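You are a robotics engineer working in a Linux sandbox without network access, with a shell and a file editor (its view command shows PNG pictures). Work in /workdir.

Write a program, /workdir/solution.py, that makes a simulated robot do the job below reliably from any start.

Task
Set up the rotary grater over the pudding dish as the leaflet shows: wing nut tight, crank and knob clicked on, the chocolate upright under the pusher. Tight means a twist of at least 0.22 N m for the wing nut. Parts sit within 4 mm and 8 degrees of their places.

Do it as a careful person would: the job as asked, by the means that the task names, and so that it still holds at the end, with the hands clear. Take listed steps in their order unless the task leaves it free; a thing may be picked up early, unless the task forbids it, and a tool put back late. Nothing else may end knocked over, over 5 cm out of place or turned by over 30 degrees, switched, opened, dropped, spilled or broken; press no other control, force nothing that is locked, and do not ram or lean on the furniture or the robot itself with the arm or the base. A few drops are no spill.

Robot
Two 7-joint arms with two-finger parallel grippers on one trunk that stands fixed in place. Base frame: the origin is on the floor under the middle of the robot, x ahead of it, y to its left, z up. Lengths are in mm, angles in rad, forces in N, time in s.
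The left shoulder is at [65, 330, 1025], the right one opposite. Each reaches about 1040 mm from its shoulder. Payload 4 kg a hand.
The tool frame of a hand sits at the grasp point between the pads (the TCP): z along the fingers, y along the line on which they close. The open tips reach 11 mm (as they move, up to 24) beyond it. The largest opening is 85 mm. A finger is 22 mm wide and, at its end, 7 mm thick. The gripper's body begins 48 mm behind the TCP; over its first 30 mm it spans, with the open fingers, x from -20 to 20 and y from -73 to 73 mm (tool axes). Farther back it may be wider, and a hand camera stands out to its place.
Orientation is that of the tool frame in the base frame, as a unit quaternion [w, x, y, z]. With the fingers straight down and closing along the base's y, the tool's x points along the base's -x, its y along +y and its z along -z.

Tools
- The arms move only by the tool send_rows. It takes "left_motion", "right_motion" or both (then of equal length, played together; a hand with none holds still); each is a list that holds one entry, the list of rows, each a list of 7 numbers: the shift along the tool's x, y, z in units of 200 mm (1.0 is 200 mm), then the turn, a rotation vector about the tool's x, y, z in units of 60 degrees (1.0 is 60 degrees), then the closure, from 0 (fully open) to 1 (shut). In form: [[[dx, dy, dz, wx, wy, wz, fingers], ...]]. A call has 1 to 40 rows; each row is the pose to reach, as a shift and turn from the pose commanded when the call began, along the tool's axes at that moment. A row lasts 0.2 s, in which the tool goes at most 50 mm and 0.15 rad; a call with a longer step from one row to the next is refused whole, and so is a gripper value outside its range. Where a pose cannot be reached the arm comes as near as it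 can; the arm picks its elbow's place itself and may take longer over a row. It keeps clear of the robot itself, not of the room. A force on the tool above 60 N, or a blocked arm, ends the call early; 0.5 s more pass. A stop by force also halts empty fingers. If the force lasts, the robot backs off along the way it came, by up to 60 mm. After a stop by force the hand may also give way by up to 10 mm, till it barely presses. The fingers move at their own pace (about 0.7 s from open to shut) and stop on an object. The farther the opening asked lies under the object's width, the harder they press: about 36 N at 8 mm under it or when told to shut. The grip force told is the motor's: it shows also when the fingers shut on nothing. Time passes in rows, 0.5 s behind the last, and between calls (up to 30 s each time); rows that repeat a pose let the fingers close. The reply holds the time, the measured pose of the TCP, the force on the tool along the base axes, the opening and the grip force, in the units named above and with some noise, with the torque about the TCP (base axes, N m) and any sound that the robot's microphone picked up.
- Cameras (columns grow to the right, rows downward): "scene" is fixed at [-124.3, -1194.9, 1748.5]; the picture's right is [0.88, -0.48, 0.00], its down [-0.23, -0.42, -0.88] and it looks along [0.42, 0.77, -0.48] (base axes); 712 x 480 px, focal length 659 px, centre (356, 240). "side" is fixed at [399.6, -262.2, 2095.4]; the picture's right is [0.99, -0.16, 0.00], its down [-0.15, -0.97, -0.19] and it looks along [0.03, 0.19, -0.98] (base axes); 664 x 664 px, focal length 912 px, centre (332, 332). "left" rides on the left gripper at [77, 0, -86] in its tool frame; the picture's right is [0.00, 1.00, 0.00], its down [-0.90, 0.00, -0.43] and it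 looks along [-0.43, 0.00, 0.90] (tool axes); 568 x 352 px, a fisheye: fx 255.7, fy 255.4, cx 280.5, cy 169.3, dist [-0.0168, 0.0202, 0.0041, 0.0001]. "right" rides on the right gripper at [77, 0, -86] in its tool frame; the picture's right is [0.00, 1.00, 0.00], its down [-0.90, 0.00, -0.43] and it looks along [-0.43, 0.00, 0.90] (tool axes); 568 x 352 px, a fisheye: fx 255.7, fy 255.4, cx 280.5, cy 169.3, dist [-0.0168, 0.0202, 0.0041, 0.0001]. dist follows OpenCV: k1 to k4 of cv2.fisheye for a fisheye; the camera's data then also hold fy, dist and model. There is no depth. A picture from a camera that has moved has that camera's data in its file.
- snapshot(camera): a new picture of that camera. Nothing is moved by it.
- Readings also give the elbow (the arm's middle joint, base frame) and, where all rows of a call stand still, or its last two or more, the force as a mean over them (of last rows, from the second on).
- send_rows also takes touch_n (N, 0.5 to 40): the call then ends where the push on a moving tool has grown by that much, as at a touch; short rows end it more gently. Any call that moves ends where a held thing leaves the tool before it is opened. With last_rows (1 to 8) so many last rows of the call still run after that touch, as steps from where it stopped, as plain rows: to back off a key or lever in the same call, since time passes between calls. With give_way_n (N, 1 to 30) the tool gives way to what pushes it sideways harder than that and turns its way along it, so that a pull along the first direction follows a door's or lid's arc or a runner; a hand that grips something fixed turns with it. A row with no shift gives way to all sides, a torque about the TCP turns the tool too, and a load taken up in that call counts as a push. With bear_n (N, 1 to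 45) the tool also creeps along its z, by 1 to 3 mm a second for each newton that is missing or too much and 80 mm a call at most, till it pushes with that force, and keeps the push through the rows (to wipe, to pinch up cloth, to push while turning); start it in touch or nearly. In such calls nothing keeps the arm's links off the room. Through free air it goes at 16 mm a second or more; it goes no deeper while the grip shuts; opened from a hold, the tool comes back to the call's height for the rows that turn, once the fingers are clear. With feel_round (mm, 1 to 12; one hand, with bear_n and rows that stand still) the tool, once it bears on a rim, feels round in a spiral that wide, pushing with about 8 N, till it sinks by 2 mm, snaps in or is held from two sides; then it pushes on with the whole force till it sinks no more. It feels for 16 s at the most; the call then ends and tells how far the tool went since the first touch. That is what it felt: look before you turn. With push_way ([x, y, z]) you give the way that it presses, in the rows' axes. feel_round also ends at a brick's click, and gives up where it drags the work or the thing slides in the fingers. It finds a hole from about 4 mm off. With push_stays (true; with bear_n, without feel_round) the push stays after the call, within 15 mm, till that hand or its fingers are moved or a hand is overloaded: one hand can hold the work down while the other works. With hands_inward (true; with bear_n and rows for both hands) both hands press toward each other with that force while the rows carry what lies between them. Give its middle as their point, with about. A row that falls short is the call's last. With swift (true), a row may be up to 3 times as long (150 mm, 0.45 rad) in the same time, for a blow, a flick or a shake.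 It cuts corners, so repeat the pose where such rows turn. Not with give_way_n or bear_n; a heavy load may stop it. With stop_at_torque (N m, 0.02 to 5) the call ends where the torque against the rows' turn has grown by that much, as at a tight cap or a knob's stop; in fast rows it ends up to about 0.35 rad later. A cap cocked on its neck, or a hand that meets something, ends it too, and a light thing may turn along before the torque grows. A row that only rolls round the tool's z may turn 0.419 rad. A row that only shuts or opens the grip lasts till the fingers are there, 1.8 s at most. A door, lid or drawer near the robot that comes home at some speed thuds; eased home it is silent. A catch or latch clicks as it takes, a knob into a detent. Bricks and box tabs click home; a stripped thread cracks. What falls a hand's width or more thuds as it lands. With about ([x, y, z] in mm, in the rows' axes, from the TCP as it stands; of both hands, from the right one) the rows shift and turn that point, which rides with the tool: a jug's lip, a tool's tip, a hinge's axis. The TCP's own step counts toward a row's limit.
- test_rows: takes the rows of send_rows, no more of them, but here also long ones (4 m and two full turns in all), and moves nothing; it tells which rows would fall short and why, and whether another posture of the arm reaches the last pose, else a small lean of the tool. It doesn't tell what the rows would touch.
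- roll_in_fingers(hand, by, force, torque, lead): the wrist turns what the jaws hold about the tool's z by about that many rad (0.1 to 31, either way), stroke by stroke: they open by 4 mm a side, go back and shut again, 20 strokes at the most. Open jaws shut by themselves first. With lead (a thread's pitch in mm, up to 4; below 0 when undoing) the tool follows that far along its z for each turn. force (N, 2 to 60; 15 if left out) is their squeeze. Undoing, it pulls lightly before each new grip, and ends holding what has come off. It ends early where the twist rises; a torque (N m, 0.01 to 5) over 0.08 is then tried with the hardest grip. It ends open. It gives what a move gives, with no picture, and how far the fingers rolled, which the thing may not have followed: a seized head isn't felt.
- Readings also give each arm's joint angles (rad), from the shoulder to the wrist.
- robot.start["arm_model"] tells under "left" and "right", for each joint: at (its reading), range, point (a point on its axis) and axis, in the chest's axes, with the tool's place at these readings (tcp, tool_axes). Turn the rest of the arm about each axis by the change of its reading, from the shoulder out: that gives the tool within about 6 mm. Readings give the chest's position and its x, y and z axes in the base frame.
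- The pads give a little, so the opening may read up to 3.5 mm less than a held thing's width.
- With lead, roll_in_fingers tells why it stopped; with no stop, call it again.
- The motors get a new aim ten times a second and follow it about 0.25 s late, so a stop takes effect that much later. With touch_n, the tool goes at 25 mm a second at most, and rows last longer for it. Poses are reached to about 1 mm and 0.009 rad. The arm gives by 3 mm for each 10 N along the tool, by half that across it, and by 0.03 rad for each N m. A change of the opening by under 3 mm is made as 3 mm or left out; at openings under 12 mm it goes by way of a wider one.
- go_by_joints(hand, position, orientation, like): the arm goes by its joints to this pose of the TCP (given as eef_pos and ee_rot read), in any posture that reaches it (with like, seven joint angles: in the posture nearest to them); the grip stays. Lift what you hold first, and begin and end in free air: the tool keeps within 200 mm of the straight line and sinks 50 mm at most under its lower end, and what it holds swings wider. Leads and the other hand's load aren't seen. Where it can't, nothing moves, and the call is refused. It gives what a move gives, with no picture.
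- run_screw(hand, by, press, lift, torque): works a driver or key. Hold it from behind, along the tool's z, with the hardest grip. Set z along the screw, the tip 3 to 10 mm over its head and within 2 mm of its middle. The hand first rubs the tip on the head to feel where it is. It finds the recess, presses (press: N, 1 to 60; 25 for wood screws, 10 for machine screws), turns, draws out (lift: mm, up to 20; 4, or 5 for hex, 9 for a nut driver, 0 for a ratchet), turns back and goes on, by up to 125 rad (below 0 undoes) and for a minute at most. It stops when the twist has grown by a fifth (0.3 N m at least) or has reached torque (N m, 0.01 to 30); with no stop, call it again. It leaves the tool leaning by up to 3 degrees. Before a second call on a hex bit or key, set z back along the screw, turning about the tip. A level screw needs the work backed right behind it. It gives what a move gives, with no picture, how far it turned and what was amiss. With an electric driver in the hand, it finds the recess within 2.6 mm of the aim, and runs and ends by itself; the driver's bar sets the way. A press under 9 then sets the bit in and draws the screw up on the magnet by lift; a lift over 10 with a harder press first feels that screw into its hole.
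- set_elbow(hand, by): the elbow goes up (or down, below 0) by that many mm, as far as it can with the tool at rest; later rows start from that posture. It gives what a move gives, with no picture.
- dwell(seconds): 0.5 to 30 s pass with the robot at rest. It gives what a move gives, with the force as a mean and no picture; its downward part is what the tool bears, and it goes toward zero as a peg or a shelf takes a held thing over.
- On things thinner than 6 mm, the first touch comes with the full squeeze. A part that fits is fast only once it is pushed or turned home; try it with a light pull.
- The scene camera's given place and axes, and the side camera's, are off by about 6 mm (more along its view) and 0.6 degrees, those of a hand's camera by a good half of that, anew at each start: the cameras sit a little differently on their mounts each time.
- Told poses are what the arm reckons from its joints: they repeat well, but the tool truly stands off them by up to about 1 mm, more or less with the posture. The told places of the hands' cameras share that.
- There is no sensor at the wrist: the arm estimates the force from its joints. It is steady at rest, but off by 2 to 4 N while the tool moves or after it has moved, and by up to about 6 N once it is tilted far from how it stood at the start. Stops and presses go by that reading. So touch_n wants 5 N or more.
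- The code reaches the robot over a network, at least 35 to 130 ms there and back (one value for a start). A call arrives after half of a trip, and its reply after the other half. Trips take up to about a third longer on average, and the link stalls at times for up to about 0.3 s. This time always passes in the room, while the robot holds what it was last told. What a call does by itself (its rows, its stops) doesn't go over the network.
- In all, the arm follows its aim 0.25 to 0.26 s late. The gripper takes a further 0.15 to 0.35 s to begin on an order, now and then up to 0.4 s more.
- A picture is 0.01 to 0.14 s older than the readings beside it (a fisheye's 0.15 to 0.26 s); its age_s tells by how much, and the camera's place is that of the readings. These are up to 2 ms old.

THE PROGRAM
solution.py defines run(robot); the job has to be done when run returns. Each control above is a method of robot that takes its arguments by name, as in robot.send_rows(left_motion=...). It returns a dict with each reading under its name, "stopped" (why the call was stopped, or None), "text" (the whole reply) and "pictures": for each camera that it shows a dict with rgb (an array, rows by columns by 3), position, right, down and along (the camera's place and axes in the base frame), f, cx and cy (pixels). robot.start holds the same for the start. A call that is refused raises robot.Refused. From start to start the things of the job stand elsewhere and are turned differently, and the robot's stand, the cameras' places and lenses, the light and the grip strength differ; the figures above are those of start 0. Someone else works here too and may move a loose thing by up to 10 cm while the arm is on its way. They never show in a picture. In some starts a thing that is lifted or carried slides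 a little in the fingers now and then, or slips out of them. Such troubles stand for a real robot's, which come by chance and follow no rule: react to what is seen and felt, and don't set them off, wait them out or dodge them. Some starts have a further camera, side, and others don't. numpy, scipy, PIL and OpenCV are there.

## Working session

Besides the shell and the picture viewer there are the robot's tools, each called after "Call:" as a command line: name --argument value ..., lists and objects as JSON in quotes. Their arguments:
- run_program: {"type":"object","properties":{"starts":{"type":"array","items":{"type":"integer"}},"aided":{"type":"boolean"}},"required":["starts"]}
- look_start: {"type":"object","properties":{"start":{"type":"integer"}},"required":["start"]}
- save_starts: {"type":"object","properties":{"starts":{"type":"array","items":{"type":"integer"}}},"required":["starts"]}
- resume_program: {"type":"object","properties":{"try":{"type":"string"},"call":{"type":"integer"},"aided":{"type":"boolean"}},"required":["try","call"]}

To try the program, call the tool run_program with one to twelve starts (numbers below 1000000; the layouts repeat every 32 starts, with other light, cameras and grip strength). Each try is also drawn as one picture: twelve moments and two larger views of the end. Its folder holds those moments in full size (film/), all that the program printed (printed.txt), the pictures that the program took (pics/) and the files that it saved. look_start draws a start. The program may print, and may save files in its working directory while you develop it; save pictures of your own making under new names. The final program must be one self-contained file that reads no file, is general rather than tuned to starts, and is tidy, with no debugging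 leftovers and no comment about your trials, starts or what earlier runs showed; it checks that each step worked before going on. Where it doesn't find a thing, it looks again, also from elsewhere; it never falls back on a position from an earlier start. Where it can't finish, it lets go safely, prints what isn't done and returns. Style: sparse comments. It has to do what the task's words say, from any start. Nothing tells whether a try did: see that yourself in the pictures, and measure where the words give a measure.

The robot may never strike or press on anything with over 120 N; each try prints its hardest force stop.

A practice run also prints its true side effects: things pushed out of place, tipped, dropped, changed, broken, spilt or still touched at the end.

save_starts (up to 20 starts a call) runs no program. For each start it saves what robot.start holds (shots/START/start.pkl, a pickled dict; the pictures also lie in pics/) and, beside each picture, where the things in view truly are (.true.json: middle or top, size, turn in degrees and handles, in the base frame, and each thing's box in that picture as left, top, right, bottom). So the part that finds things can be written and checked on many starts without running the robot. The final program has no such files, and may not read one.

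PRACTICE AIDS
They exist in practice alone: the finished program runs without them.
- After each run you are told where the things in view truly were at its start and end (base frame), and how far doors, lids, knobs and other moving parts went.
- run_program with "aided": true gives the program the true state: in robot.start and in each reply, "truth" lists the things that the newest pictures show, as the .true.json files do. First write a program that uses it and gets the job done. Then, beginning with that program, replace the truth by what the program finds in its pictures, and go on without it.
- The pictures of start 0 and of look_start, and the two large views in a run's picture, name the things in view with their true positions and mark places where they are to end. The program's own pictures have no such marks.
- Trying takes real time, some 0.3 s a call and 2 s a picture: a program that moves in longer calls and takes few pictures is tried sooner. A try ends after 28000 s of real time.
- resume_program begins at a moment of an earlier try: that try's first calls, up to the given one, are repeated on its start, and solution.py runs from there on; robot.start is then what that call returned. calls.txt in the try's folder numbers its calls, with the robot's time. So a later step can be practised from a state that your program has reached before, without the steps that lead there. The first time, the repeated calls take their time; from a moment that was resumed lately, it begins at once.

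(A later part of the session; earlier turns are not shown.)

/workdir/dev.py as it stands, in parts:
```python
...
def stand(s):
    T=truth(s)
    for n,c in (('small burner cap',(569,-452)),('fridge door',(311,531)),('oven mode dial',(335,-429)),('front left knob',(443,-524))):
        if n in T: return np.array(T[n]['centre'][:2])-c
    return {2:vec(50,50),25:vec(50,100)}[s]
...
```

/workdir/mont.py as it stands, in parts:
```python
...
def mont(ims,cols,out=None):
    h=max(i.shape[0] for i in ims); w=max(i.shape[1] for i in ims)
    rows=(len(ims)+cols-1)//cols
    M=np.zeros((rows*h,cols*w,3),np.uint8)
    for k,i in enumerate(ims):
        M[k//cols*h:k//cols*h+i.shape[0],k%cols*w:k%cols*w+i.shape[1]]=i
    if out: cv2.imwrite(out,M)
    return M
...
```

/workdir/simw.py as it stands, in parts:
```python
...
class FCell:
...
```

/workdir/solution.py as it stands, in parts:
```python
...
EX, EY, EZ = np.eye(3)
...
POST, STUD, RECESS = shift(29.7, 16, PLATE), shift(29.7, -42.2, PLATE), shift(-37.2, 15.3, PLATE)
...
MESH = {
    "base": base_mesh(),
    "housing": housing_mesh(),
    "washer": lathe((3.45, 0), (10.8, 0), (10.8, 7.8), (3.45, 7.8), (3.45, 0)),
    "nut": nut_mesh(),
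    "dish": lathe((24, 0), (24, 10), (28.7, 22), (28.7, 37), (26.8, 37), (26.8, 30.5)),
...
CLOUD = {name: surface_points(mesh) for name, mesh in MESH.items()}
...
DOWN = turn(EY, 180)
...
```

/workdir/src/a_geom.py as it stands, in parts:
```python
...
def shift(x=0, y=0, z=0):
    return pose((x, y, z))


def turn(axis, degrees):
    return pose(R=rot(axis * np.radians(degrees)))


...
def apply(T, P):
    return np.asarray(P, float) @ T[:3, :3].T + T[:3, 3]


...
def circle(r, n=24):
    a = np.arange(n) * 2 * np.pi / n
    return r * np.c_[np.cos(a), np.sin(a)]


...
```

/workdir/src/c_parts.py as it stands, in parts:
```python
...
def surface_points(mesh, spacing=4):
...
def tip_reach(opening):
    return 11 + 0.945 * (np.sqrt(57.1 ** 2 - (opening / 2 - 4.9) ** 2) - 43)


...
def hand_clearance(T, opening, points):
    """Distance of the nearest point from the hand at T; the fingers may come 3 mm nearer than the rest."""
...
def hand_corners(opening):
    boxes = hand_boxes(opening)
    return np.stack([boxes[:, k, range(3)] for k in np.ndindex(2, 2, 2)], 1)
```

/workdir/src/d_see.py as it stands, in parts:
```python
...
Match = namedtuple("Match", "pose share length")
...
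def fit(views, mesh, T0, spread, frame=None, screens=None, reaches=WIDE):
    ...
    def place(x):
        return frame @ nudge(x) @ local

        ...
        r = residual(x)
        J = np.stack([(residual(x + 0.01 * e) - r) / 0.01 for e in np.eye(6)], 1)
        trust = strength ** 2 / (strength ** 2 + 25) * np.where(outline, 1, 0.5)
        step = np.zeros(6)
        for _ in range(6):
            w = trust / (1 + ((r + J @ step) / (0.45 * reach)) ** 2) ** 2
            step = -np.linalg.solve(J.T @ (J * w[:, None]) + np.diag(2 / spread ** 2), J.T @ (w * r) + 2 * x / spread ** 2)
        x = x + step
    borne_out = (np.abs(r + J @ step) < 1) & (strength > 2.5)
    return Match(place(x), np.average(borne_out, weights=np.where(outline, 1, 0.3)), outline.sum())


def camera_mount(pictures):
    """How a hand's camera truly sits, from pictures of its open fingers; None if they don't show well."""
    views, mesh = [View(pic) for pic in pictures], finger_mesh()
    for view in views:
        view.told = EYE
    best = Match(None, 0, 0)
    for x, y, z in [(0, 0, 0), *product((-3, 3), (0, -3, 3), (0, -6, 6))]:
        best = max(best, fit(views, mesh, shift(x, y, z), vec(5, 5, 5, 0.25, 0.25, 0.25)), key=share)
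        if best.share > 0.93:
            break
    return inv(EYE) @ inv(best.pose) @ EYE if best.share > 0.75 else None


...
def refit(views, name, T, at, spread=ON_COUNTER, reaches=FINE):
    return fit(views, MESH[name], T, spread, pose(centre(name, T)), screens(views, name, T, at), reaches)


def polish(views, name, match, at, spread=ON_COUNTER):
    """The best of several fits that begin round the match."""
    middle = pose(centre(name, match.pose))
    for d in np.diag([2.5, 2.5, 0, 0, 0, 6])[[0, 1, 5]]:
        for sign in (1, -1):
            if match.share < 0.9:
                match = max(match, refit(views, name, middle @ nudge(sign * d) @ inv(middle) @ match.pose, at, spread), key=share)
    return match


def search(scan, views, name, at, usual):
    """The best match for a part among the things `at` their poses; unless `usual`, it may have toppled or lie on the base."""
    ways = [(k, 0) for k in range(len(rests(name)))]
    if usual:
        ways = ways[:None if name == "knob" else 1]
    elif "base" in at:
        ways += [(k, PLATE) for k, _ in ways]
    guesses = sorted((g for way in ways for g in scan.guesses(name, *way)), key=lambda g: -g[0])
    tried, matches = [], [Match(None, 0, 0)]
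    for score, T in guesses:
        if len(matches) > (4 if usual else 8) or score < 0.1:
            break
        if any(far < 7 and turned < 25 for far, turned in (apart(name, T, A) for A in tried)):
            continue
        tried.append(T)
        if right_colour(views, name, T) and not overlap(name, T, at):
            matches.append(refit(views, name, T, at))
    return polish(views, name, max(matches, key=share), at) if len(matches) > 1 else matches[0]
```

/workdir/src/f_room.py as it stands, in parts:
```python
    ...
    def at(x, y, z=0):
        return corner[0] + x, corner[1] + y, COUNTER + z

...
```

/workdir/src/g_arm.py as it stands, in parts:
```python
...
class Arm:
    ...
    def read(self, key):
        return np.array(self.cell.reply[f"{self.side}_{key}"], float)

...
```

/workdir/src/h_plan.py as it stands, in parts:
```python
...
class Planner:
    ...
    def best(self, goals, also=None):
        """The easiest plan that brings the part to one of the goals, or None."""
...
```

View /workdir/v/a.png

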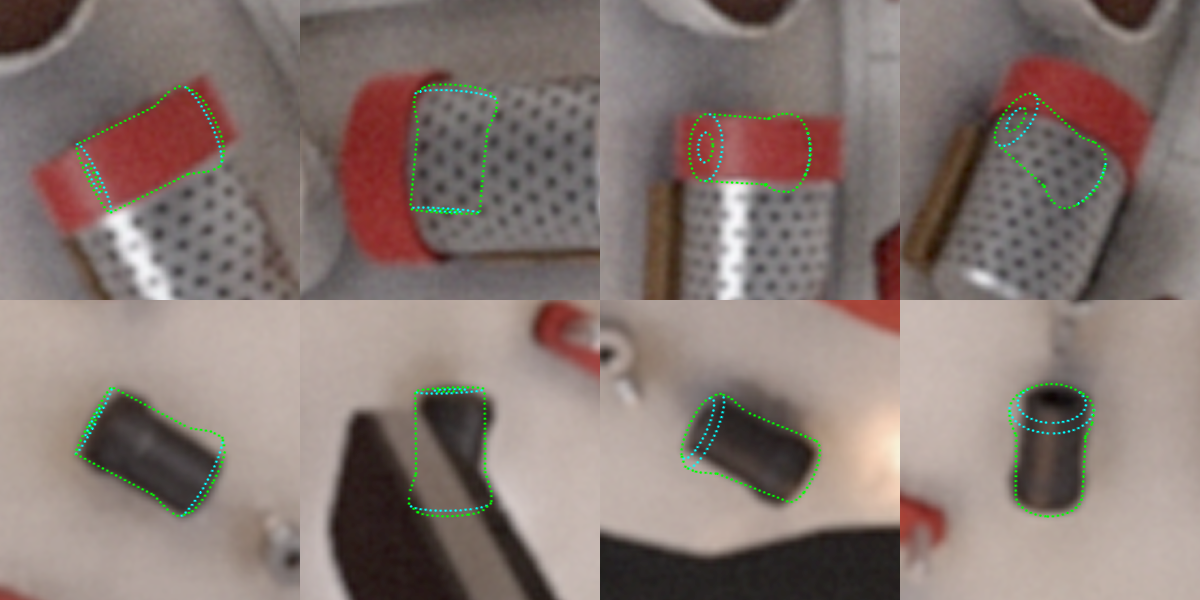

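```bash
cd /workdir; for f in p5 p6 p7 p11 p12 p13 p14 p15; do echo "#### $f"; cat $f.py | cut -c1-260; done
```

```text
#### p5
def run(robot):
    c=Cell(robot); R,L=c.R,c.L
    axis=vec(456.4,-62.2,940)
    def swing(deg,dz=0,**kw):
        T0=R.T; n=int(abs(deg)/5)+1
        return R.follow([moved(pose(axis)@turn(EZ,deg*k/n)@pose(-axis)@T0,EZ*dz*k/n) for k in range(1,n+1)],**kw)
    def head(): return heading(R.T[:3,2])
    def st(tag):
        c.snap(R,'s'); b,n=c.truth['grater base'],c.truth['wing nut']
        print(tag,f'h {head():.1f}','nut',n['yaw'],n['centre'][2],'base',b['yaw'],b['centre'][:2],'F',R.force,'M',R.moment,'op',R.opening)
        return n['yaw'],b['yaw']
    psi,b=st('start')
    for k in range(6):
        R.open_to(46)
        opts=[wrap(psi-f,180) for f in (0,80,70,60,50,40)]; h0=max(h for h in opts if h<56)
        R.move(grasp((*axis[:2],934.5),head(),40,16,-2,-7.5)); swing(h0-head()); R.move(grasp((*axis[:2],934.5),h0,40,16,-2,-7.5)); st('set'); R.open_to(0); st('grip')
        while head()>-48:
            swing(-10); psi,b=st('  ')
            if abs(b+90)>3: 
                R.open_to(46); st('open'); return
#### p6
def run(robot):
    c=Cell(robot); R,L=c.R,c.L
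    B=P0['base']; H=B@POST; c.at.update(housing=H,washer=B@STUD@shift(z=6.6),nut=B@STUD@shift(z=14.6)@turn(EZ,240))
    R.move(pose(vec(456.4,-62.2,940))@turn(EZ,25)@pose(-vec(456.4,-62.2,940))@R.T); R.open_to(46); R.slide(-R.T[:3,2]*80)
    c.travel(R,grasp((380,-330,1100),90,20,85,11))
    D=P0['drum']
    G=grasp(apply(D,(0,0,6)),-79,5,52.6,9)
    c.travel(L,moved(G,EZ*70),[G]); L.open_to(72); c.snap(L,'dpre'); L.move(G,step=8); c.say(L,'at'); c.snap(L,'dat'); L.open_to(0); c.say(L,'grip'); c.snap(L,'dgrip')
    held=inv(L.T)@D; L.holds,L.held='drum',held
    L.slide(EZ*90,step=15); c.say(L,'lift'); c.snap(L,'dlift'); c.tr('drum')
    seat=H@AXLE@shift(z=-46.5)
    k=min(range(360),key=lambda k:gap(seat@turn(EZ,k),D)[1]); seat=seat@turn(EZ,k)
    goal=seat@inv(held); way=seat[:3,2]
    c.travel(L,moved(goal,-way*88),[goal]); c.snap(L,'dhover'); c.tr('drum','housing'); print('want',apply(seat,(0,0,48-88)))
    L.move(moved(goal,-way*60)); L.move(moved(goal,-way*60),rest=2); c.snap(L,'dhover2'); c.tr('drum'); print('want',apply(seat,(0,0,48-60)))
    for k in range(18):
        L.slide(way*4,step=4); c.say(L,f'in{k} {(L.T[:3,3]-goal[:3,3])@way:.1f}')
        if -L.force@way>8: break
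    c.snap(L,'din'); c.tr('drum','base','housing'); c.snap(R,'din')
#### p7
def run(robot):
    c=Cell(robot); R,L=c.R,c.L
    B=P0['base']; H=B@POST; c.at.update(housing=H,washer=B@STUD@shift(z=6.6),nut=B@STUD@shift(z=14.6)@turn(EZ,240),drum=H@AXLE@shift(z=-46.5))
    way=H[:3,0]
    L.slide(-way*1.5); L.open_to(72); L.slide(EZ*90); c.snap(L,'after'); c.tr('drum')
    c.travel(L,grasp((150,300,1150),-90,0,85,11))
    K=P0['crank']
    G=grasp(apply(K,(0,0,1.5)),-72,20,25,-2,-5)@turn(EZ,180)
    c.travel(R,moved(G,EZ*90),[G]); R.open_to(45); c.snap(R,'cpre'); R.move(moved(G,EZ*15)); R.move(G,step=5); c.say(R,'at'); c.snap(R,'cat'); R.open_to(0); c.say(R,'grip'); c.snap(R,'cgrip')
    held=inv(R.T)@K; R.holds,R.held='crank',held
    R.slide(EZ*150,step=15); c.say(R,'lift'); c.snap(R,'clift'); c.tr('crank')
    seat=H@AXLE@shift(z=34)
    goal=seat@inv(held)
    c.travel(R,moved(goal,way*60+EZ*100),[goal]); c.tr('crank')
    c.snap('scene','socket')
    R.move(moved(goal,way*40)); c.snap(R,'chover'); c.tr('crank','drum'); print('want',apply(seat,(23.5,0,55)))
    R.move(moved(goal,way*20)); R.move(moved(goal,way*20),rest=2); c.snap(R,'chover2'); c.tr('crank','drum'); print('want',apply(seat,(23.5,0,35)))
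    for k in range(7):
        R.slide(-way*2.5,step=4); c.say(R,f'in{k} {(R.T[:3,3]-goal[:3,3])@way:.1f}'); c.snap(R,'cin'); c.tr('crank','drum')
        if R.force@way>8: break
#### p11
def run(robot):
    c=Cell(robot); R,L=c.R,c.L
    S=seats(c.at['base']); H=S['housing']
    for n in ('housing','washer','nut','drum'): c.at[n]=S[n]; c.loose.discard(n)
    c.at['nut']=c.at['base']@STUD@shift(z=14.6)@turn(EZ,240)
    way=H[:3,0]
    L.slide(-way*1.5); L.open_to(72); L.slide(EZ*90)
    def relay(n,G):
        p=Planner(c,n,c.at).best([Goal(G@A,25*EZ,0) for A in SPINS[n]]); c.take(p); a=p.arm
        a.move(moved(p.goal.pose@inv(a.held),-2*EZ),step=5,touch_n=6); c.say(a,'down'); c.drop(a)
    relay('pusher',pose((440,130,900))@turn(EZ,-100))
    relay('crank',pose((630,-140,900))@turn(EZ,60))
    p=Planner(c,'crank',c.at).best(goals('crank',S['crank'])); c.take(p); a=p.arm; c.tr('crank','drum')
    goal=p.goal.pose@inv(a.held)
    a.move(moved(goal,way*20),step=8); c.snap(a,'chover2'); c.tr('crank','drum'); print('want',apply(S['crank'],(23.5,0,35)))
    for k in range(7):
        a.move(moved(goal,way*(17.5-2.5*k)),step=4); c.say(a,f'in{k} {(a.T[:3,3]-goal[:3,3])@way:.1f}'); c.snap(a,'cin'); c.tr('crank','drum')
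        if a.force@way>8: break
#### p12
def run(robot):
    c=Cell(robot); R,L=c.R,c.L
    S=seats(c.at['base']); H=S['housing']; way=H[:3,0]
    T0=R.T
    for k in range(1,9):
        R.move(moved(T0,-way*1.5*k),step=4,rest=3); c.say(R,f'in {(R.T[:3,3]-T0[:3,3])@way+2.4:.1f}'); c.snap(R,'cin'); c.tr('crank','drum','base')
#### p13
def run(robot):
    c=Cell(robot); R,L=c.R,c.L
    S=seats(c.at['base']); H=S['housing']; way=H[:3,0]
    for n in ('housing','washer','nut','drum','crank'): c.at[n]=S[n]; c.loose.discard(n)
    c.at['pusher']=pose((432,111,900))@turn(EZ,145)
    G=S['drum']@turn(EZ,0)@pinch(across(0,96+11.5),90,36,11)
    if G[2,2]>0: G=S['drum']@pinch(across(0,96+11.5),-90,36,11)
    G=grasp(apply(S['drum'],(0,0,96+11.5)),-90,0,36,12)
    L.open_to(36); c.travel(L,moved(G,-way*8+EZ*80),then=[G]); L.move(moved(G,-way*8)); c.snap(L,'back'); L.move(G,step=3); c.say(L,'back'); c.snap(L,'back')
    TL,TR=L.T,R.T
    for k in range(1,12):
        c.call('send_rows',left_motion=L.rows([moved(TL,way*0.6*k)]*3),right_motion=R.rows([moved(TR,-way*1.3*k)]*3))
        print(k,'R',round((R.T[:3,3]-TR[:3,3])@way+2.4,1),round(R.force@way,1),'L',round((L.T[:3,3]-TL[:3,3])@way,1),round(L.force@way,1),R.opening); c.snap(L,'cin'); c.tr('crank','drum','base')
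        if 'click' in c.reply['text'] or R.force@way>35: print(c.reply['text']); print(c.reply.keys()); break
#### p14
def run(robot):
    c=Cell(robot); R,L=c.R,c.L; L.closure=1-36/85
    S=seats(c.at['base']); H=S['housing']; way=H[:3,0]
    for n in ('housing','washer','nut','drum','crank'): c.at[n]=S[n]; c.loose.discard(n)
    c.at['pusher']=pose((432,111,900))@turn(EZ,145)
    c.call('send_rows',left_motion=L.rows([moved(L.T,-way*3)]*3),right_motion=R.rows([R.T]*3)); c.say(R,'eased')
    T0=R.T
    for k in range(1,5):
        R.move(moved(T0,way*1.2*k),rest=3); c.say(R,f'pull {(R.T[:3,3]-T0[:3,3])@way:.1f}'); c.snap(R,'pull'); c.tr('crank','drum','base')
        if R.force@way<-7: break
    R.holds,R.held='crank',inv(R.T)@S['crank']; c.drop(R); c.at['crank']=S['crank']
    L.slide(-way*8); L.slide(EZ*90)
    c.call('dwell',seconds=5); c.snap(R,'hang'); c.tr('crank','drum')
    p=Planner(c,'knob',c.at).best(goals('knob',S['knob'])); c.take(p); a=p.arm; c.tr('crank','knob')
    goal=p.goal.pose@inv(a.held)
    a.move(moved(goal,way*27),step=8); c.snap(a,'khover2'); c.tr('crank','knob'); print('want',apply(S['knob'],(0,0,17.5+27)))
    for d in (24,21,18,12,6,3,1.5,0,-1.5,-3,-4.5,-6):
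        a.move(moved(goal,way*d),step=4,rest=3); c.say(a,f'in {(a.T[:3,3]-goal[:3,3])@way:.1f}'); c.snap(a,'kin'); c.tr('crank','knob','base')
        if a.force@way>14: break
#### p15
def run(robot):
    c=Cell(robot); R,L=c.R,c.L; L.closure=1-L.opening/85
    S=seats(c.at['base']); H=S['housing']; way=H[:3,0]
    for n in ('housing','washer','nut','drum','crank','knob'): c.at[n]=S[n]; c.loose.discard(n)
    c.at['pusher']=pose((432,111,900))@turn(EZ,145)
    R.slide(way*3); R.holds,R.held='knob',inv(R.T)@S['knob']; R.open_to(36); R.slide(way*30); R.slide(EZ*50); c.snap(R,'knob_left'); c.tr('knob','crank','drum'); R.holds=None
    for n,ds in (('hopper',(14,11,8,5,2,0,-2,-4,-6,-8)),('chocolate',(20,16,12,8,4,0)),('pusher',(18,14,10,6,3,0,-2,-4,-6))):
        p=Planner(c,n,c.at).best(goals(n,S[n])); c.take(p); a=p.arm; c.tr(n if n!='chocolate' else 'chunk')
        goal=p.goal.pose@inv(a.held); f0=a.force[2]
        for d in ds:
            a.move(moved(goal,EZ*d),step=4,rest=3); c.say(a,f'in {(a.T[2,3]-goal[2,3]):.1f}')
            if a.force[2]-f0>6: break
        c.drop(a); c.tr('chunk'); c.at[n]=S[n]; c.loose.discard(n)
    c.park(a); c.travel(R,aim(H[:3,3]+80*EZ,30,35,260)); c.snap(R,'end'); c.tr('chunk','pusher','hopper')
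```

```bash
cd /workdir; ls runs; for r in 014 015 016 017; do echo "## $r"; cat runs/${r}_start0/printed.txt | cut -c1-170 | head -40; done
```

```text
003_start0
004_start0
005_start0
006_start0
007_start6
008_start0
009_start0
010_start0
011_start0
012_start0
013_start0
014_start0
015_start0
016_start0
017_start0
018_start0
019_start0
020_start0
021_start0
022_start0
023_start23
024_start0
025_start0
026_start0
027_start0
028_start0
029_start0
029_start11
029_start13
029_start18
029_start2
029_start23
029_start26
029_start28
029_start29
029_start3
029_start6
029_start9
## 014
1 first t 212.1 right [451.9 -57.5 967.7] z [ 0.36 -0.34 -0.87] F [-1.6  0.7  4.2] M [-0.14 -0.13  0.04] op 15.8 35.6
    truth grater base [499.0, -32.0, 927.0] -90.0 0 {}
    truth wing nut [457.0, -62.0, 948.0] 136.0 0 {}
6 stroke0 34.0 [-0.28  0.01  0.03] -45 t 222.1 right [451.6 -56.9 967. ] z [ 0.35 -0.35 -0.87] F [ 0.7 -2.5  2.5] M [-0.17 -0.37  0.19] op 34.0 35.8
    truth grater base [499.0, -32.0, 927.0] -90.0 0 {}
    truth wing nut [457.0, -62.0, 948.0] 45.0 0 {}
11 stroke1 15.8 [ 0.07 -0.38  0.01] -46 t 231.9 right [451.1 -56.7 966.8] z [ 0.35 -0.35 -0.87] F [-1.4  2.6  1. ] M [ 0.2  -0.29  0.17] op 15.8 36.1
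    truth grater base [499.0, -32.0, 927.0] -90.0 0 {}
    truth wing nut [457.0, -62.0, 948.0] -45.0 0 {}
  ! 16 send_rows stopped in row 7 (right hand): the torque grew by the amount asked; the commanded pose is now the measured one ['stopped in row 7 (right hand): the torqu
16 stroke2 34.0 [-0.13 -0.01 -0.12] 5 t 241.4 right [449.6 -62.9 966.4] z [ 0.49  0.04 -0.87] F [-0.1  0.1  2.2] M [-0.03  0.09  0.03] op 34.0 35.7
    truth grater base [499.0, -32.0, 927.0] -90.0 0 {}
    truth wing nut [457.0, -62.0, 947.0] -86.0 0 {}
## 015
1 first t 243.7 right [451.6 -57.1 966.6] z [ 0.35 -0.35 -0.87] F [-2.5  0.7  1.7] M [ 0.22 -0.44  0.23] op 34.0 36.3
    truth grater base [499.0, -32.0, 927.0] -90.0 0 {}
    truth wing nut [457.0, -62.0, 947.0] -136.0 0 {}
6 stroke0 15.8 [ 0.19 -0.35 -0.01] -45 t 253.3 right [451.7 -57.1 967.2] z [ 0.35 -0.34 -0.87] F [-1.9  0.7  3.2] M [ 0.33 -0.4   0.27] op 15.8 35.6
    truth grater base [499.0, -32.0, 927.0] -90.0 0 {}
    truth wing nut [457.0, -62.0, 947.0] 135.0 0 {}
11 stroke1 34.0 [-0.14  0.03  0.11] -45 t 263.2 right [451.9 -57.1 966.6] z [ 0.34 -0.34 -0.88] F [-2.9  1.2  2.4] M [-0.02 -0.32  0.19] op 34.0 35.5
    truth grater base [499.0, -32.0, 927.0] -90.0 0 {}
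    truth wing nut [457.0, -62.0, 947.0] 44.0 0 {}
16 stroke2 15.8 [-0.08 -0.02 -0.12] -44 t 273.1 right [452.  -57.5 966.3] z [ 0.34 -0.34 -0.88] F [-1.3  1.4 -0.3] M [ 0.17 -0.42  0.28] op 15.8 35.7
    truth grater base [499.0, -32.0, 927.0] -90.0 0 {}
    truth wing nut [457.0, -62.0, 947.0] -45.0 0 {}
21 stroke3 34.0 [0.15 0.17 0.16] -45 t 283.4 right [452.2 -57.7 966.4] z [ 0.34 -0.34 -0.88] F [-2.7 -0.7  2.9] M [ 0.16 -0.42  0.24] op 34.0 35.7
    truth grater base [499.0, -32.0, 927.0] -90.0 0 {}
    truth wing nut [457.0, -62.0, 946.0] -136.0 0 {}
26 stroke4 15.8 [-0.24  0.06 -0.21] -45 t 293.7 right [452.3 -57.7 965.9] z [ 0.34 -0.34 -0.88] F [-0.2  1.6  2.2] M [ 0.02 -0.28  0.2 ] op 15.8 35.7
    truth grater base [499.0, -32.0, 927.0] -90.0 0 {}
    truth wing nut [457.0, -62.0, 946.0] 134.0 0 {}
31 stroke5 34.0 [-0.23  0.38 -0.04] -45 t 303.6 right [452.5 -58.  965.9] z [ 0.34 -0.34 -0.88] F [-3.4  1.7  1.7] M [-0.19 -0.55  0.04] op 34.0 35.2
    truth grater base [499.0, -32.0, 927.0] -90.0 0 {}
    truth wing nut [457.0, -62.0, 946.0] 43.0 0 {}
36 stroke6 15.8 [-0.19  0.05 -0.1 ] -45 t 314.0 right [452.6 -58.1 965.6] z [ 0.34 -0.35 -0.87] F [-0.7 -2.6  3.2] M [-0.02 -0.46  0.24] op 15.8 35.9
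    truth grater base [499.0, -32.0, 927.0] -90.0 0 {}
    truth wing nut [457.0, -62.0, 946.0] -46.0 0 {}
41 stroke7 34.0 [-0.16 -0.1   0.13] -45 t 324.8 right [452.2 -57.7 965. ] z [ 0.34 -0.34 -0.87] F [ 1.7 -2.8  1.3] M [ 0.03 -0.24  0.06] op 34.0 35.8
    truth grater base [499.0, -32.0, 927.0] -90.0 0 {}
    truth wing nut [457.0, -62.0, 945.0] -136.0 0 {}
46 stroke8 15.8 [0.06 0.13 0.  ] -45 t 335.0 right [451.9 -57.3 964.8] z [ 0.34 -0.35 -0.87] F [ 0.8 -2.   0.8] M [ 0.03 -0.47  0.36] op 15.8 35.7
    truth grater base [499.0, -32.0, 927.0] -90.0 0 {}
    truth wing nut [457.0, -62.0, 945.0] 134.0 0 {}
51 stroke9 34.0 [0.04 0.15 0.14] -45 t 345.5 right [451.2 -56.6 965. ] z [ 0.35 -0.34 -0.87] F [ 0.7 -2.9  2.9] M [ 0.42 -0.4   0.21] op 34.0 35.8
    truth grater base [499.0, -32.0, 927.0] -90.0 0 {}
    truth wing nut [457.0, -62.0, 945.0] 44.0 0 {}
56 stroke10 15.8 [-0.14 -0.01 -0.17] -45 t 356.3 right [450.8 -56.3 964.4] z [ 0.34 -0.35 -0.87] F [ 0.1 -1.2  2.7] M [ 0.04 -0.42  0.14] op 15.8 35.8
    truth grater base [499.0, -32.0, 927.0] -90.0 0 {}
    truth wing nut [457.0, -62.0, 945.0] -45.0 0 {}
61 stroke11 34.0 [-0.2   0.29  0.19] -45 t 366.3 right [450.3 -55.4 964.5] z [ 0.35 -0.35 -0.87] F [-1.4 -2.3  3.8] M [ 0.24 -0.28  0.31] op 34.0 36.3
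    truth grater base [499.0, -32.0, 927.0] -90.0 0 {}
    truth wing nut [457.0, -62.0, 944.0] -136.0 0 {}
66 stroke12 15.8 [-0.26 -0.05 -0.03] -45 t 376.4 right [450.5 -56.1 964.4] z [ 0.35 -0.35 -0.87] F [-1.  -0.6  5. ] M [ 0.13 -0.27  0.22] op 15.8 35.9
## 016
    truth grater base [499.0, -32.0, 927.0] -90.0 0 {}
    truth wing nut [457.0, -62.0, 943.0] -27.0 0 {}
2 -49 t 438.1 right [450.4 -54.9 962.8] z [ 0.32 -0.36 -0.88] F [-6.3  2.5  2.9] M [-0.04 -0.26  0.29] op 14.9 36.3
    truth grater base [499.0, -32.0, 927.0] -90.0 0 {}
    truth wing nut [457.0, -62.0, 943.0] -31.0 0 {}
4 -53 t 439.2 right [450.7 -54.6 962.7] z [ 0.29 -0.38 -0.88] F [-4.2  3.3  2. ] M [-0.13 -0.29  0.23] op 14.9 35.9
    truth grater base [499.0, -32.0, 927.0] -90.0 0 {}
    truth wing nut [457.0, -62.0, 943.0] -35.0 0 {}
6 -57 t 440.2 right [451.2 -54.3 962.7] z [ 0.26 -0.4  -0.88] F [-6.9  0.3  1.7] M [ 0.26 -0.45  0.16] op 14.9 35.5
    truth grater base [499.0, -32.0, 927.0] -90.0 0 {}
    truth wing nut [457.0, -62.0, 943.0] -39.0 0 {}
8 -61 t 441.3 right [452.  -53.8 962.6] z [ 0.23 -0.42 -0.88] F [-5.5  1.4  0.1] M [ 0.19 -0.2   0.2 ] op 14.9 35.6
    truth grater base [499.0, -32.0, 927.0] -90.0 0 {}
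    truth wing nut [457.0, -62.0, 943.0] -42.0 0 {}
10 -65 t 442.4 right [452.5 -53.5 962.6] z [ 0.2  -0.44 -0.88] F [-5.2  4.4  1. ] M [-0.11 -0.23  0.1 ] op 14.9 35.6
    truth grater base [499.0, -32.0, 927.0] -90.0 0 {}
    truth wing nut [457.0, -62.0, 943.0] -46.0 0 {}
12 -68 t 443.5 right [453.  -53.1 962.5] z [ 0.18 -0.45 -0.87] F [-4.9  2.8  0.9] M [-0.23 -0.21  0.36] op 14.9 35.9
    truth grater base [499.0, -32.0, 927.0] -90.0 0 {}
    truth wing nut [457.0, -62.0, 943.0] -50.0 0 {}
14 -70 t 444.6 right [453.8 -51.4 962.4] z [ 0.17 -0.48 -0.86] F [-5.   4.4  0.6] M [-0.55 -0.63  1.03] op 14.9 35.5
    truth grater base [500.0, -32.0, 927.0] -91.0 0 {}
    truth wing nut [457.0, -61.0, 943.0] -52.0 0 {}
16 -73 t 445.7 right [456.1 -48.3 962.4] z [ 0.15 -0.49 -0.86] F [ 0.2 12.1  2.4] M [-1.08 -0.11  1.07] op 14.9 35.6
    truth grater base [503.0, -31.0, 927.0] -94.0 0 {}
    truth wing nut [459.0, -58.0, 943.0] -56.0 0 {}
18 open -76.9 t 447.8 right [452.3 -51.1 959.9] z [ 0.11 -0.47 -0.87] F [-8.9  7.3 -1.9] M [-0.46 -0.11  0.54] op 47.2 0.1
    truth grater base [509.0, -35.0, 927.0] -92.0 0 {}
    truth wing nut [466.0, -64.0, 943.0] -53.0 0 {}
## 017
start h -45.0 nut 49.0 943.0 base -90.0 [499.0, -32.0] F [-0.1 -3.5  3.5] M [ 0.22 -0.43  0.27] op 34.0
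set h 48.6 nut 49.0 943.0 base -90.0 [499.0, -32.0] F [-0.7  2.6  0.9] M [-0.03 -0.15 -0.04] op 45.5
grip h 49.2 nut 49.0 943.0 base -90.0 [499.0, -32.0] F [ 0.7 -0.4  2.8] M [0.25 0.05 0.13] op 15.8
   h 39.5 nut 39.0 943.0 base -90.0 [499.0, -32.0] F [0.1 1.2 3. ] M [0.06 0.17 0.19] op 15.8
   h 29.4 nut 29.0 943.0 base -90.0 [499.0, -32.0] F [0.4 0.5 3.2] M [0.29 0.25 0.19] op 15.8
   h 19.1 nut 20.0 943.0 base -90.0 [499.0, -32.0] F [-0.1  0.4  0.5] M [0.3  0.24 0.25] op 15.8
   h 9.3 nut 10.0 943.0 base -90.0 [499.0, -32.0] F [ 1.1 -1.2  1. ] M [0.36 0.35 0.21] op 15.8
   h -0.8 nut 0.0 943.0 base -90.0 [499.0, -32.0] F [-1.5  1.3  1.4] M [0.18 0.05 0.02] op 15.8
   h -10.9 nut -10.0 943.0 base -90.0 [499.0, -32.0] F [-0.1  0.5  1.3] M [0.13 0.12 0.09] op 15.8
   h -21.1 nut -20.0 943.0 base -90.0 [499.0, -32.0] F [-3.2 -0.5  1.1] M [ 0.36 -0.22  0.35] op 15.8
   h -31.0 nut -29.0 943.0 base -90.0 [499.0, -32.0] F [-1.6 -1.1  1. ] M [ 0.26 -0.21  0.33] op 15.8
   h -41.0 nut -39.0 943.0 base -90.0 [499.0, -32.0] F [-4.9 -1.6  2. ] M [ 0.55 -0.19  0.35] op 15.8
   h -50.9 nut -49.0 943.0 base -90.0 [499.0, -32.0] F [-5.9  1.3 -0.2] M [ 0.01 -0.51  0.29] op 15.8
set h 51.1 nut -49.0 943.0 base -90.0 [499.0, -32.0] F [-1.   1.3  2.6] M [-0.02  0.03 -0.05] op 45.9
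grip h 51.6 nut -49.0 943.0 base -90.0 [499.0, -32.0] F [0.8 2.6 2.9] M [-0.13  0.17  0.02] op 34.0
   h 41.9 nut -59.0 943.0 base -90.0 [499.0, -32.0] F [1.7 0.4 4. ] M [0.21 0.17 0.19] op 34.0
   h 31.7 nut -70.0 942.0 base -90.0 [499.0, -32.0] F [-0.2  0.6  3.5] M [0.19 0.12 0.1 ] op 34.0
   h 22.1 nut -79.0 942.0 base -90.0 [499.0, -32.0] F [1.  1.1 2. ] M [0.22 0.16 0.05] op 34.0
   h 11.5 nut -90.0 942.0 base -90.0 [499.0, -32.0] F [ 0.1 -0.9  1.7] M [0.51 0.05 0.42] op 34.0
   h 1.8 nut -100.0 942.0 base -90.0 [499.0, -32.0] F [-0.4 -1.2  2.1] M [0.45 0.14 0.28] op 34.0
   h -8.2 nut -110.0 942.0 base -90.0 [499.0, -32.0] F [-1.4  1.6  3.4] M [ 0.3  -0.13  0.13] op 34.0
   h -18.2 nut -120.0 942.0 base -90.0 [499.0, -32.0] F [-3.9  0.6 -0.2] M [ 0.25 -0.62  0.3 ] op 34.0
   h -28.2 nut -130.0 942.0 base -90.0 [499.0, -32.0] F [-1.6 -0.2  1. ] M [ 0.21 -0.08  0.16] op 34.0
   h -38.3 nut -140.0 942.0 base -90.0 [499.0, -32.0] F [-2.3 -1.   0.8] M [ 0.21 -0.17  0.42] op 34.0
   h -48.2 nut -150.0 942.0 base -90.0 [499.0, -32.0] F [-5.6  0.   0.3] M [ 0.   -0.69  0.47] op 34.0
set h 29.9 nut -150.0 942.0 base -90.0 [499.0, -32.0] F [-1.2  2.2  1.6] M [-0.28  0.02 -0.2 ] op 46.5
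grip h 29.9 nut -150.0 942.0 base -90.0 [499.0, -32.0] F [-0.8  2.4  2. ] M [-0.24  0.15 -0.13] op 15.8
   h 20.0 nut -150.0 942.0 base -90.0 [499.0, -32.0] F [ 0.7 -0.7  3.2] M [0.12 0.45 0.36] op 15.5
   h 10.5 nut -150.0 942.0 base -90.0 [499.0, -32.0] F [1.4 1.9 0.3] M [ 0.13 -0.02  0.2 ] op 14.9
   h 0.5 nut -159.0 942.0 base -90.0 [499.0, -32.0] F [-1.1 -1.4  0.9] M [0.35 0.05 0.41] op 15.2
   h -9.2 nut -168.0 942.0 base -90.0 [499.0, -32.0] F [-0.5  0.1  0.2] M [0.02 0.02 0.43] op 15.2
   h -18.8 nut -177.0 942.0 base -90.0 [499.0, -32.0] F [-3.4 -1.8  0.9] M [ 0.24 -0.36  0.87] op 15.2
   h -29.0 nut 173.0 942.0 base -90.0 [499.0, -32.0] F [-3.3 -1.3  0.2] M [-0.01 -0.43  0.72] op 15.5
   h -38.6 nut 164.0 942.0 base -90.0 [499.0, -32.0] F [-4.2 -3.   0.1] M [ 0.21 -0.42  1.14] op 15.5
   h -48.4 nut 157.0 942.0 base -90.0 [499.0, -32.0] F [-6.5 -2.5  0.9] M [ 0.14 -0.19  1.21] op 16.5
set h -23.4 nut 156.0 942.0 base -90.0 [499.0, -32.0] F [-0.5  0.6  1.1] M [0.   0.09 0.09] op 45.9
grip h -23.1 nut 156.0 942.0 base -90.0 [499.0, -32.0] F [-2.4  0.5 -0.2] M [ 0.21 -0.35  0.21] op 15.8
   h -33.0 nut 156.0 942.0 base -90.0 [499.0, -32.0] F [-0.2  2.1  0.4] M [ 0.14 -0.25  0.11] op 15.5
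   h -43.2 nut 156.0 942.0 base -90.0 [499.0, -32.0] F [-0.8  2.   3.1] M [ 0.28 -0.16  0.18] op 15.2
   h -51.9 nut 154.0 942.0 base -90.0 [499.0, -32.0] F [-3.7 -1.6  3.2] M [ 0.05 -0.19  1.  ] op 16.8
```

```bash
cd /workdir; python - <<'E'
d=open('src/d_see.py').read()
d=d.replace('''    borne_out = (np.abs(r + J @ step) < 1) & (strength > 2.5)
    return Match(place(x), np.average(borne_out, weights=np.where(outline, 1, 0.3)), outline.sum())
''','''    borne_out, weights = (np.abs(r + J @ step) < 1) & (strength > 2.5), np.where(outline, 1, 0.3)
    return Match(place(x), weights @ borne_out / (weights.sum() + 5), outline.sum())
''')
d=d.replace('''            matches.append(refit(views, name, T, at))
    return polish''','''            match = refit(views, name, T, at)
            matches += [match] * int(match.length > 1.5 * RADIUS[name])
    return polish''')
d=d.replace("if best.share > 0.93:","if best.share > 0.9:").replace("if match.share < 0.9:","if match.share < 0.85:")
open('src/d_see.py','w').write(d)
E
(./py simw.py $(seq 0 15) > v/w0.txt &  ./py simw.py $(seq 16 31) > v/w1.txt; wait); cat v/w0.txt v/w1.txt | cut -c1-260
```

```text
== 0 [0. 0.] -90 31s houR | wasR | nutR | disL | druL | **crank NONE** | **knob blocked by ['pusher']** | hopR | choR | pusR
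== 1 [ 50. -50.] -91 32s houL | wasL | nutL | disL | drum l c36 w53 lean 10/61 | craR | knoR | hopR | choR | pusR
== 2 [50. 50.] -90 37s houL | wasR | nutR | disL | druL | craR | knoR | hopR | choR | pusR
== 3 [ 50. 100.] -95 31s houL | wasR | nutR | disL | druL | craR | knoR | hopL | choL | pusR
== 4 [100.  50.] -98 27s houL | wasL | nutR | disL | druL | craR | knob r c62 w25 lean 6/61 | hopR | choR | pusR
== 5 [  0. 150.] -84 34s houR | wasL | nutL | disL | druL | craR | knoR | hopL | choL | pusL
== 6 [100. 100.] -87 30s houL | wasR | nutL | disL | druL | craR | knoR | **hopper NONE** | choL | pusR
== 7 [ 50. 100.] -84 37s houL | wasR | **nut blocked by ['chocolate', 'pusher']** | disL | druL | craR | knoR | hopR | chocolate l c31 w22 lean 10/10 | pusR
== 8 [50.  0.] -89 38s houL | wasL | nutR | disL | druL | craR | knoR | hopR | choR | pusR
== 9 [0. 0.] -88 35s houR | wasR | nutR | disR | druL | craR | knoR | hopR | choR | pusR
== 10 [ 0. 50.] -90 29s houR | wasR | nutL | disL | druL | craR | **knob blocked by ['pusher']** | hopR | choR | pusR
== 11 [ 0. 50.] -89 27s houR | wasR | nutL | disL | druL | craR | knoR | hopL | choR | pusR
== 12 [  0. 150.] -90 28s houL | wasL | nutR | disL | druL | craR | knoR | hopL | choL | pusL
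== 13 [ 0. 50.] -90 30s houR | wasR | nutL | disL | druL | craR | knoR | hopR | choL | pusR
== 14 [50. 50.] -90 26s houL | wasR | nutR | disL | druL | craR | **knob NONE** | hopR | choR | pusR
== 15 [ 0. 50.] -89 28s houL | wasR | nutR | disL | drum l c44 w53 lean 10/10 | craR | knoR | hopR | choR | pusR
== 16 [ 0. 50.] -94 28s houL | wasL | nutR | disL | druL | **crank NONE** | knoR | hopL | choR | pusR
== 17 [ 0. 50.] -88 27s houL | wasR | nutR | disL | druL | craR | knob r c55 w25 lean 16/46 | hopL | choR | pusR
== 18 [100. -50.] -90 20s houR | wasR | nutR | disL | **drum NONE** | craR | knoR | hopR | choR | pusR
== 19 [ 0. 50.] -90 36s houL | wasL | nutR | disL | druL | craR | knoR | hopR | choR | pusR
== 20 [ 50. 150.] -87 31s houL | wasR | nutL | disL | druL | craR | knoR | hopL | choL | pusL
== 21 [ 0. 50.] -100 36s houR | wasL | nutL | disL | druL | craR | knob r c35 w25 lean 22/25 | hopR | choR | pusL
== 22 [ 0. 50.] -89 28s houR | wasL | nutR | disL | druL | craR | knoR | hopL | choL | pusR
== 23 [ 0. 50.] 96 41s houL | washer l c40 w22 lean 20/20u | nut r c33 w16 lean 40/40 | disR | drum l c30 w53 lean 15/60 | **crank NONE** | knoR | hopL | choL | pusR
== 24 [ 50. 100.] -90 37s houR | wasR | nutL | disL | druL | craR | knob l c45 w25 lean 16/61 | hopR | choL | pusL
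== 25 [ 50. 100.] -92 42s houL | wasR | nutR | disL | druL | craR | knoR | hopL | choL | pusL
== 26 [  0. 100.] -4 30s houL | wasR | nutR | disL | drum l c32 w53 lean 15/30 | **crank NONE** | knoR | hopL | choL | pusR
== 27 [50. 50.] -90 32s houL | wasR | nutR | disL | druL | craR | knoR | hopR | choR | pusR
== 28 [ 50. 100.] -86 36s houL | wasR | nutL | disL | druL | craR | knoR | hopR | choL | pusher l c42 w27 lean 40/40
== 29 [  0. -50.] -75 28s houR | wasL | nutR | disL | druR | crank r c36 w25 lean 10/80 | knoR | hopR | choR | pusR
== 30 [  0. 150.] -91 28s houL | wasR | nutR | disL | druL | craR | knoR | hopL | choL | pusL
== 31 [  0. 100.] 85 45s houL | washer l c47 w22 lean 20/20u | nut l c30 w16 lean 10/10 | disL | drum l c37 w53 lean 0/60 | **crank NONE** | **knob NONE** | hopL | choL | pusL
```

```bash
cd /workdir; cat > v/n1.py <<'E'
from simw import *
def wrench(B,h,tilt): return B @ STUD @ shift(z=16.5) @ turn(EZ, h-90) @ DOWN @ turn(EY,tilt) @ shift(7.5,0,-2-tip_reach(16))
B=np.eye(4); P=apply(POST,surface_points(MESH['housing'],2)); P=P[P[:,2]>26]
for tilt in (30,35,40,45,50):
    print(tilt,[(h,round(float(hand_clearance(wrench(B,h,tilt),46,P)),1),round(float(hand_clearance(wrench(B,-h,tilt),46,P)),1)) for h in (50,55,58,62,66,70)], apply(wrench(B,0,tilt),hand_corners(16))[...,2].min(1)[:3])
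for k in (23,26,31):
    c=FCell(k); b=c.at['base']
    print(k,b[:2,3]-c.corner,{n:round(np.linalg.norm(apply(T,CLOUD[n])[:,:2]-b[:2,3],axis=1).min()) for n,T in c.at.items()})
import itertools
ims=[]
for k in (0,6,7,14,16,18,23,26,31):
    c=FCell(k); im=np.full((420,600,3),255,np.uint8)
    for n,T in c.at.items():
        Q=apply(T,CLOUD[n]); q=Q[:,:2]-c.corner; col=dict(base=(150,150,255),housing=(0,150,150),crank=(0,0,200),knob=(0,0,0)).get(n,(200,100,0))
        for (x,y),z in zip(q,Q[:,2]):
            if n!='base' or z>919 or z<903: cv2.circle(im,(int(560-y),int(350-x)),1,col,-1)
        cv2.putText(im,n[:4],(int(560-q[:,1].mean()),int(350-q[:,0].max())),0,0.6,(0,120,0),2)
    cv2.rectangle(im,(35,48),(560,398),(0,0,0)); cv2.putText(im,f'{k} {stand(k)}',(5,25),0,0.8,(0,0,0),2); ims.append(cv2.resize(im,None,fx=0.8,fy=0.8,interpolation=cv2.INTER_AREA))
mont(ims,3,'v/a.png')
E
./py v/n1.py
```

```text
30 [(50, 0.5, 3.9), (55, -5.0, 0.4), (58, -5.0, -5.0), (62, -5.0, -5.0), (66, -5.0, -5.0), (70, -5.0, -5.0)] [34.48 34.48 64.89]
35 [(50, 5.7, 9.3), (55, 1.8, 5.6), (58, -5.0, 3.4), (62, -5.0, 0.5), (66, -5.0, -5.0), (70, -5.0, -5.0)] [34.13 34.13 62.39]
40 [(50, 10.7, 13.9), (55, 7.1, 10.2), (58, 4.8, 8.1), (62, 1.8, 5.2), (66, -5.0, 2.3), (70, -5.0, -5.0)] [33.78 33.78 59.68]
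45 [(50, 14.8, 15.0), (55, 11.0, 14.3), (58, 8.8, 12.1), (62, 5.7, 9.3), (66, 2.9, 6.2), (70, -5.0, 3.2)] [33.44 33.44 56.77]
50 [(50, 15.0, 15.0), (55, 15.0, 15.0), (58, 12.9, 15.0), (62, 9.8, 13.4), (66, 6.7, 10.4), (70, 3.8, 7.4)] [33.1 33.1 53.7]
23 [112. 262.] {'base': 0, 'housing': 143, 'washer': 112, 'dish': 164, 'drum': 144, 'hopper': 127, 'chocolate': 176, 'pusher': 244, 'nut': 154, 'crank': 164, 'knob': 130, 'rest': 145}
26 [ 77. 281.] {'base': 0, 'housing': 121, 'washer': 191, 'dish': 234, 'drum': 156, 'hopper': 186, 'chocolate': 128, 'pusher': 260, 'nut': 158, 'crank': 217, 'knob': 189, 'rest': 157}
31 [140. 320.] {'base': 0, 'housing': 120, 'washer': 196, 'dish': 150, 'drum': 96, 'hopper': 137, 'chocolate': 98, 'pusher': 153, 'nut': 147, 'crank': 213, 'knob': 232, 'rest': 97}
```

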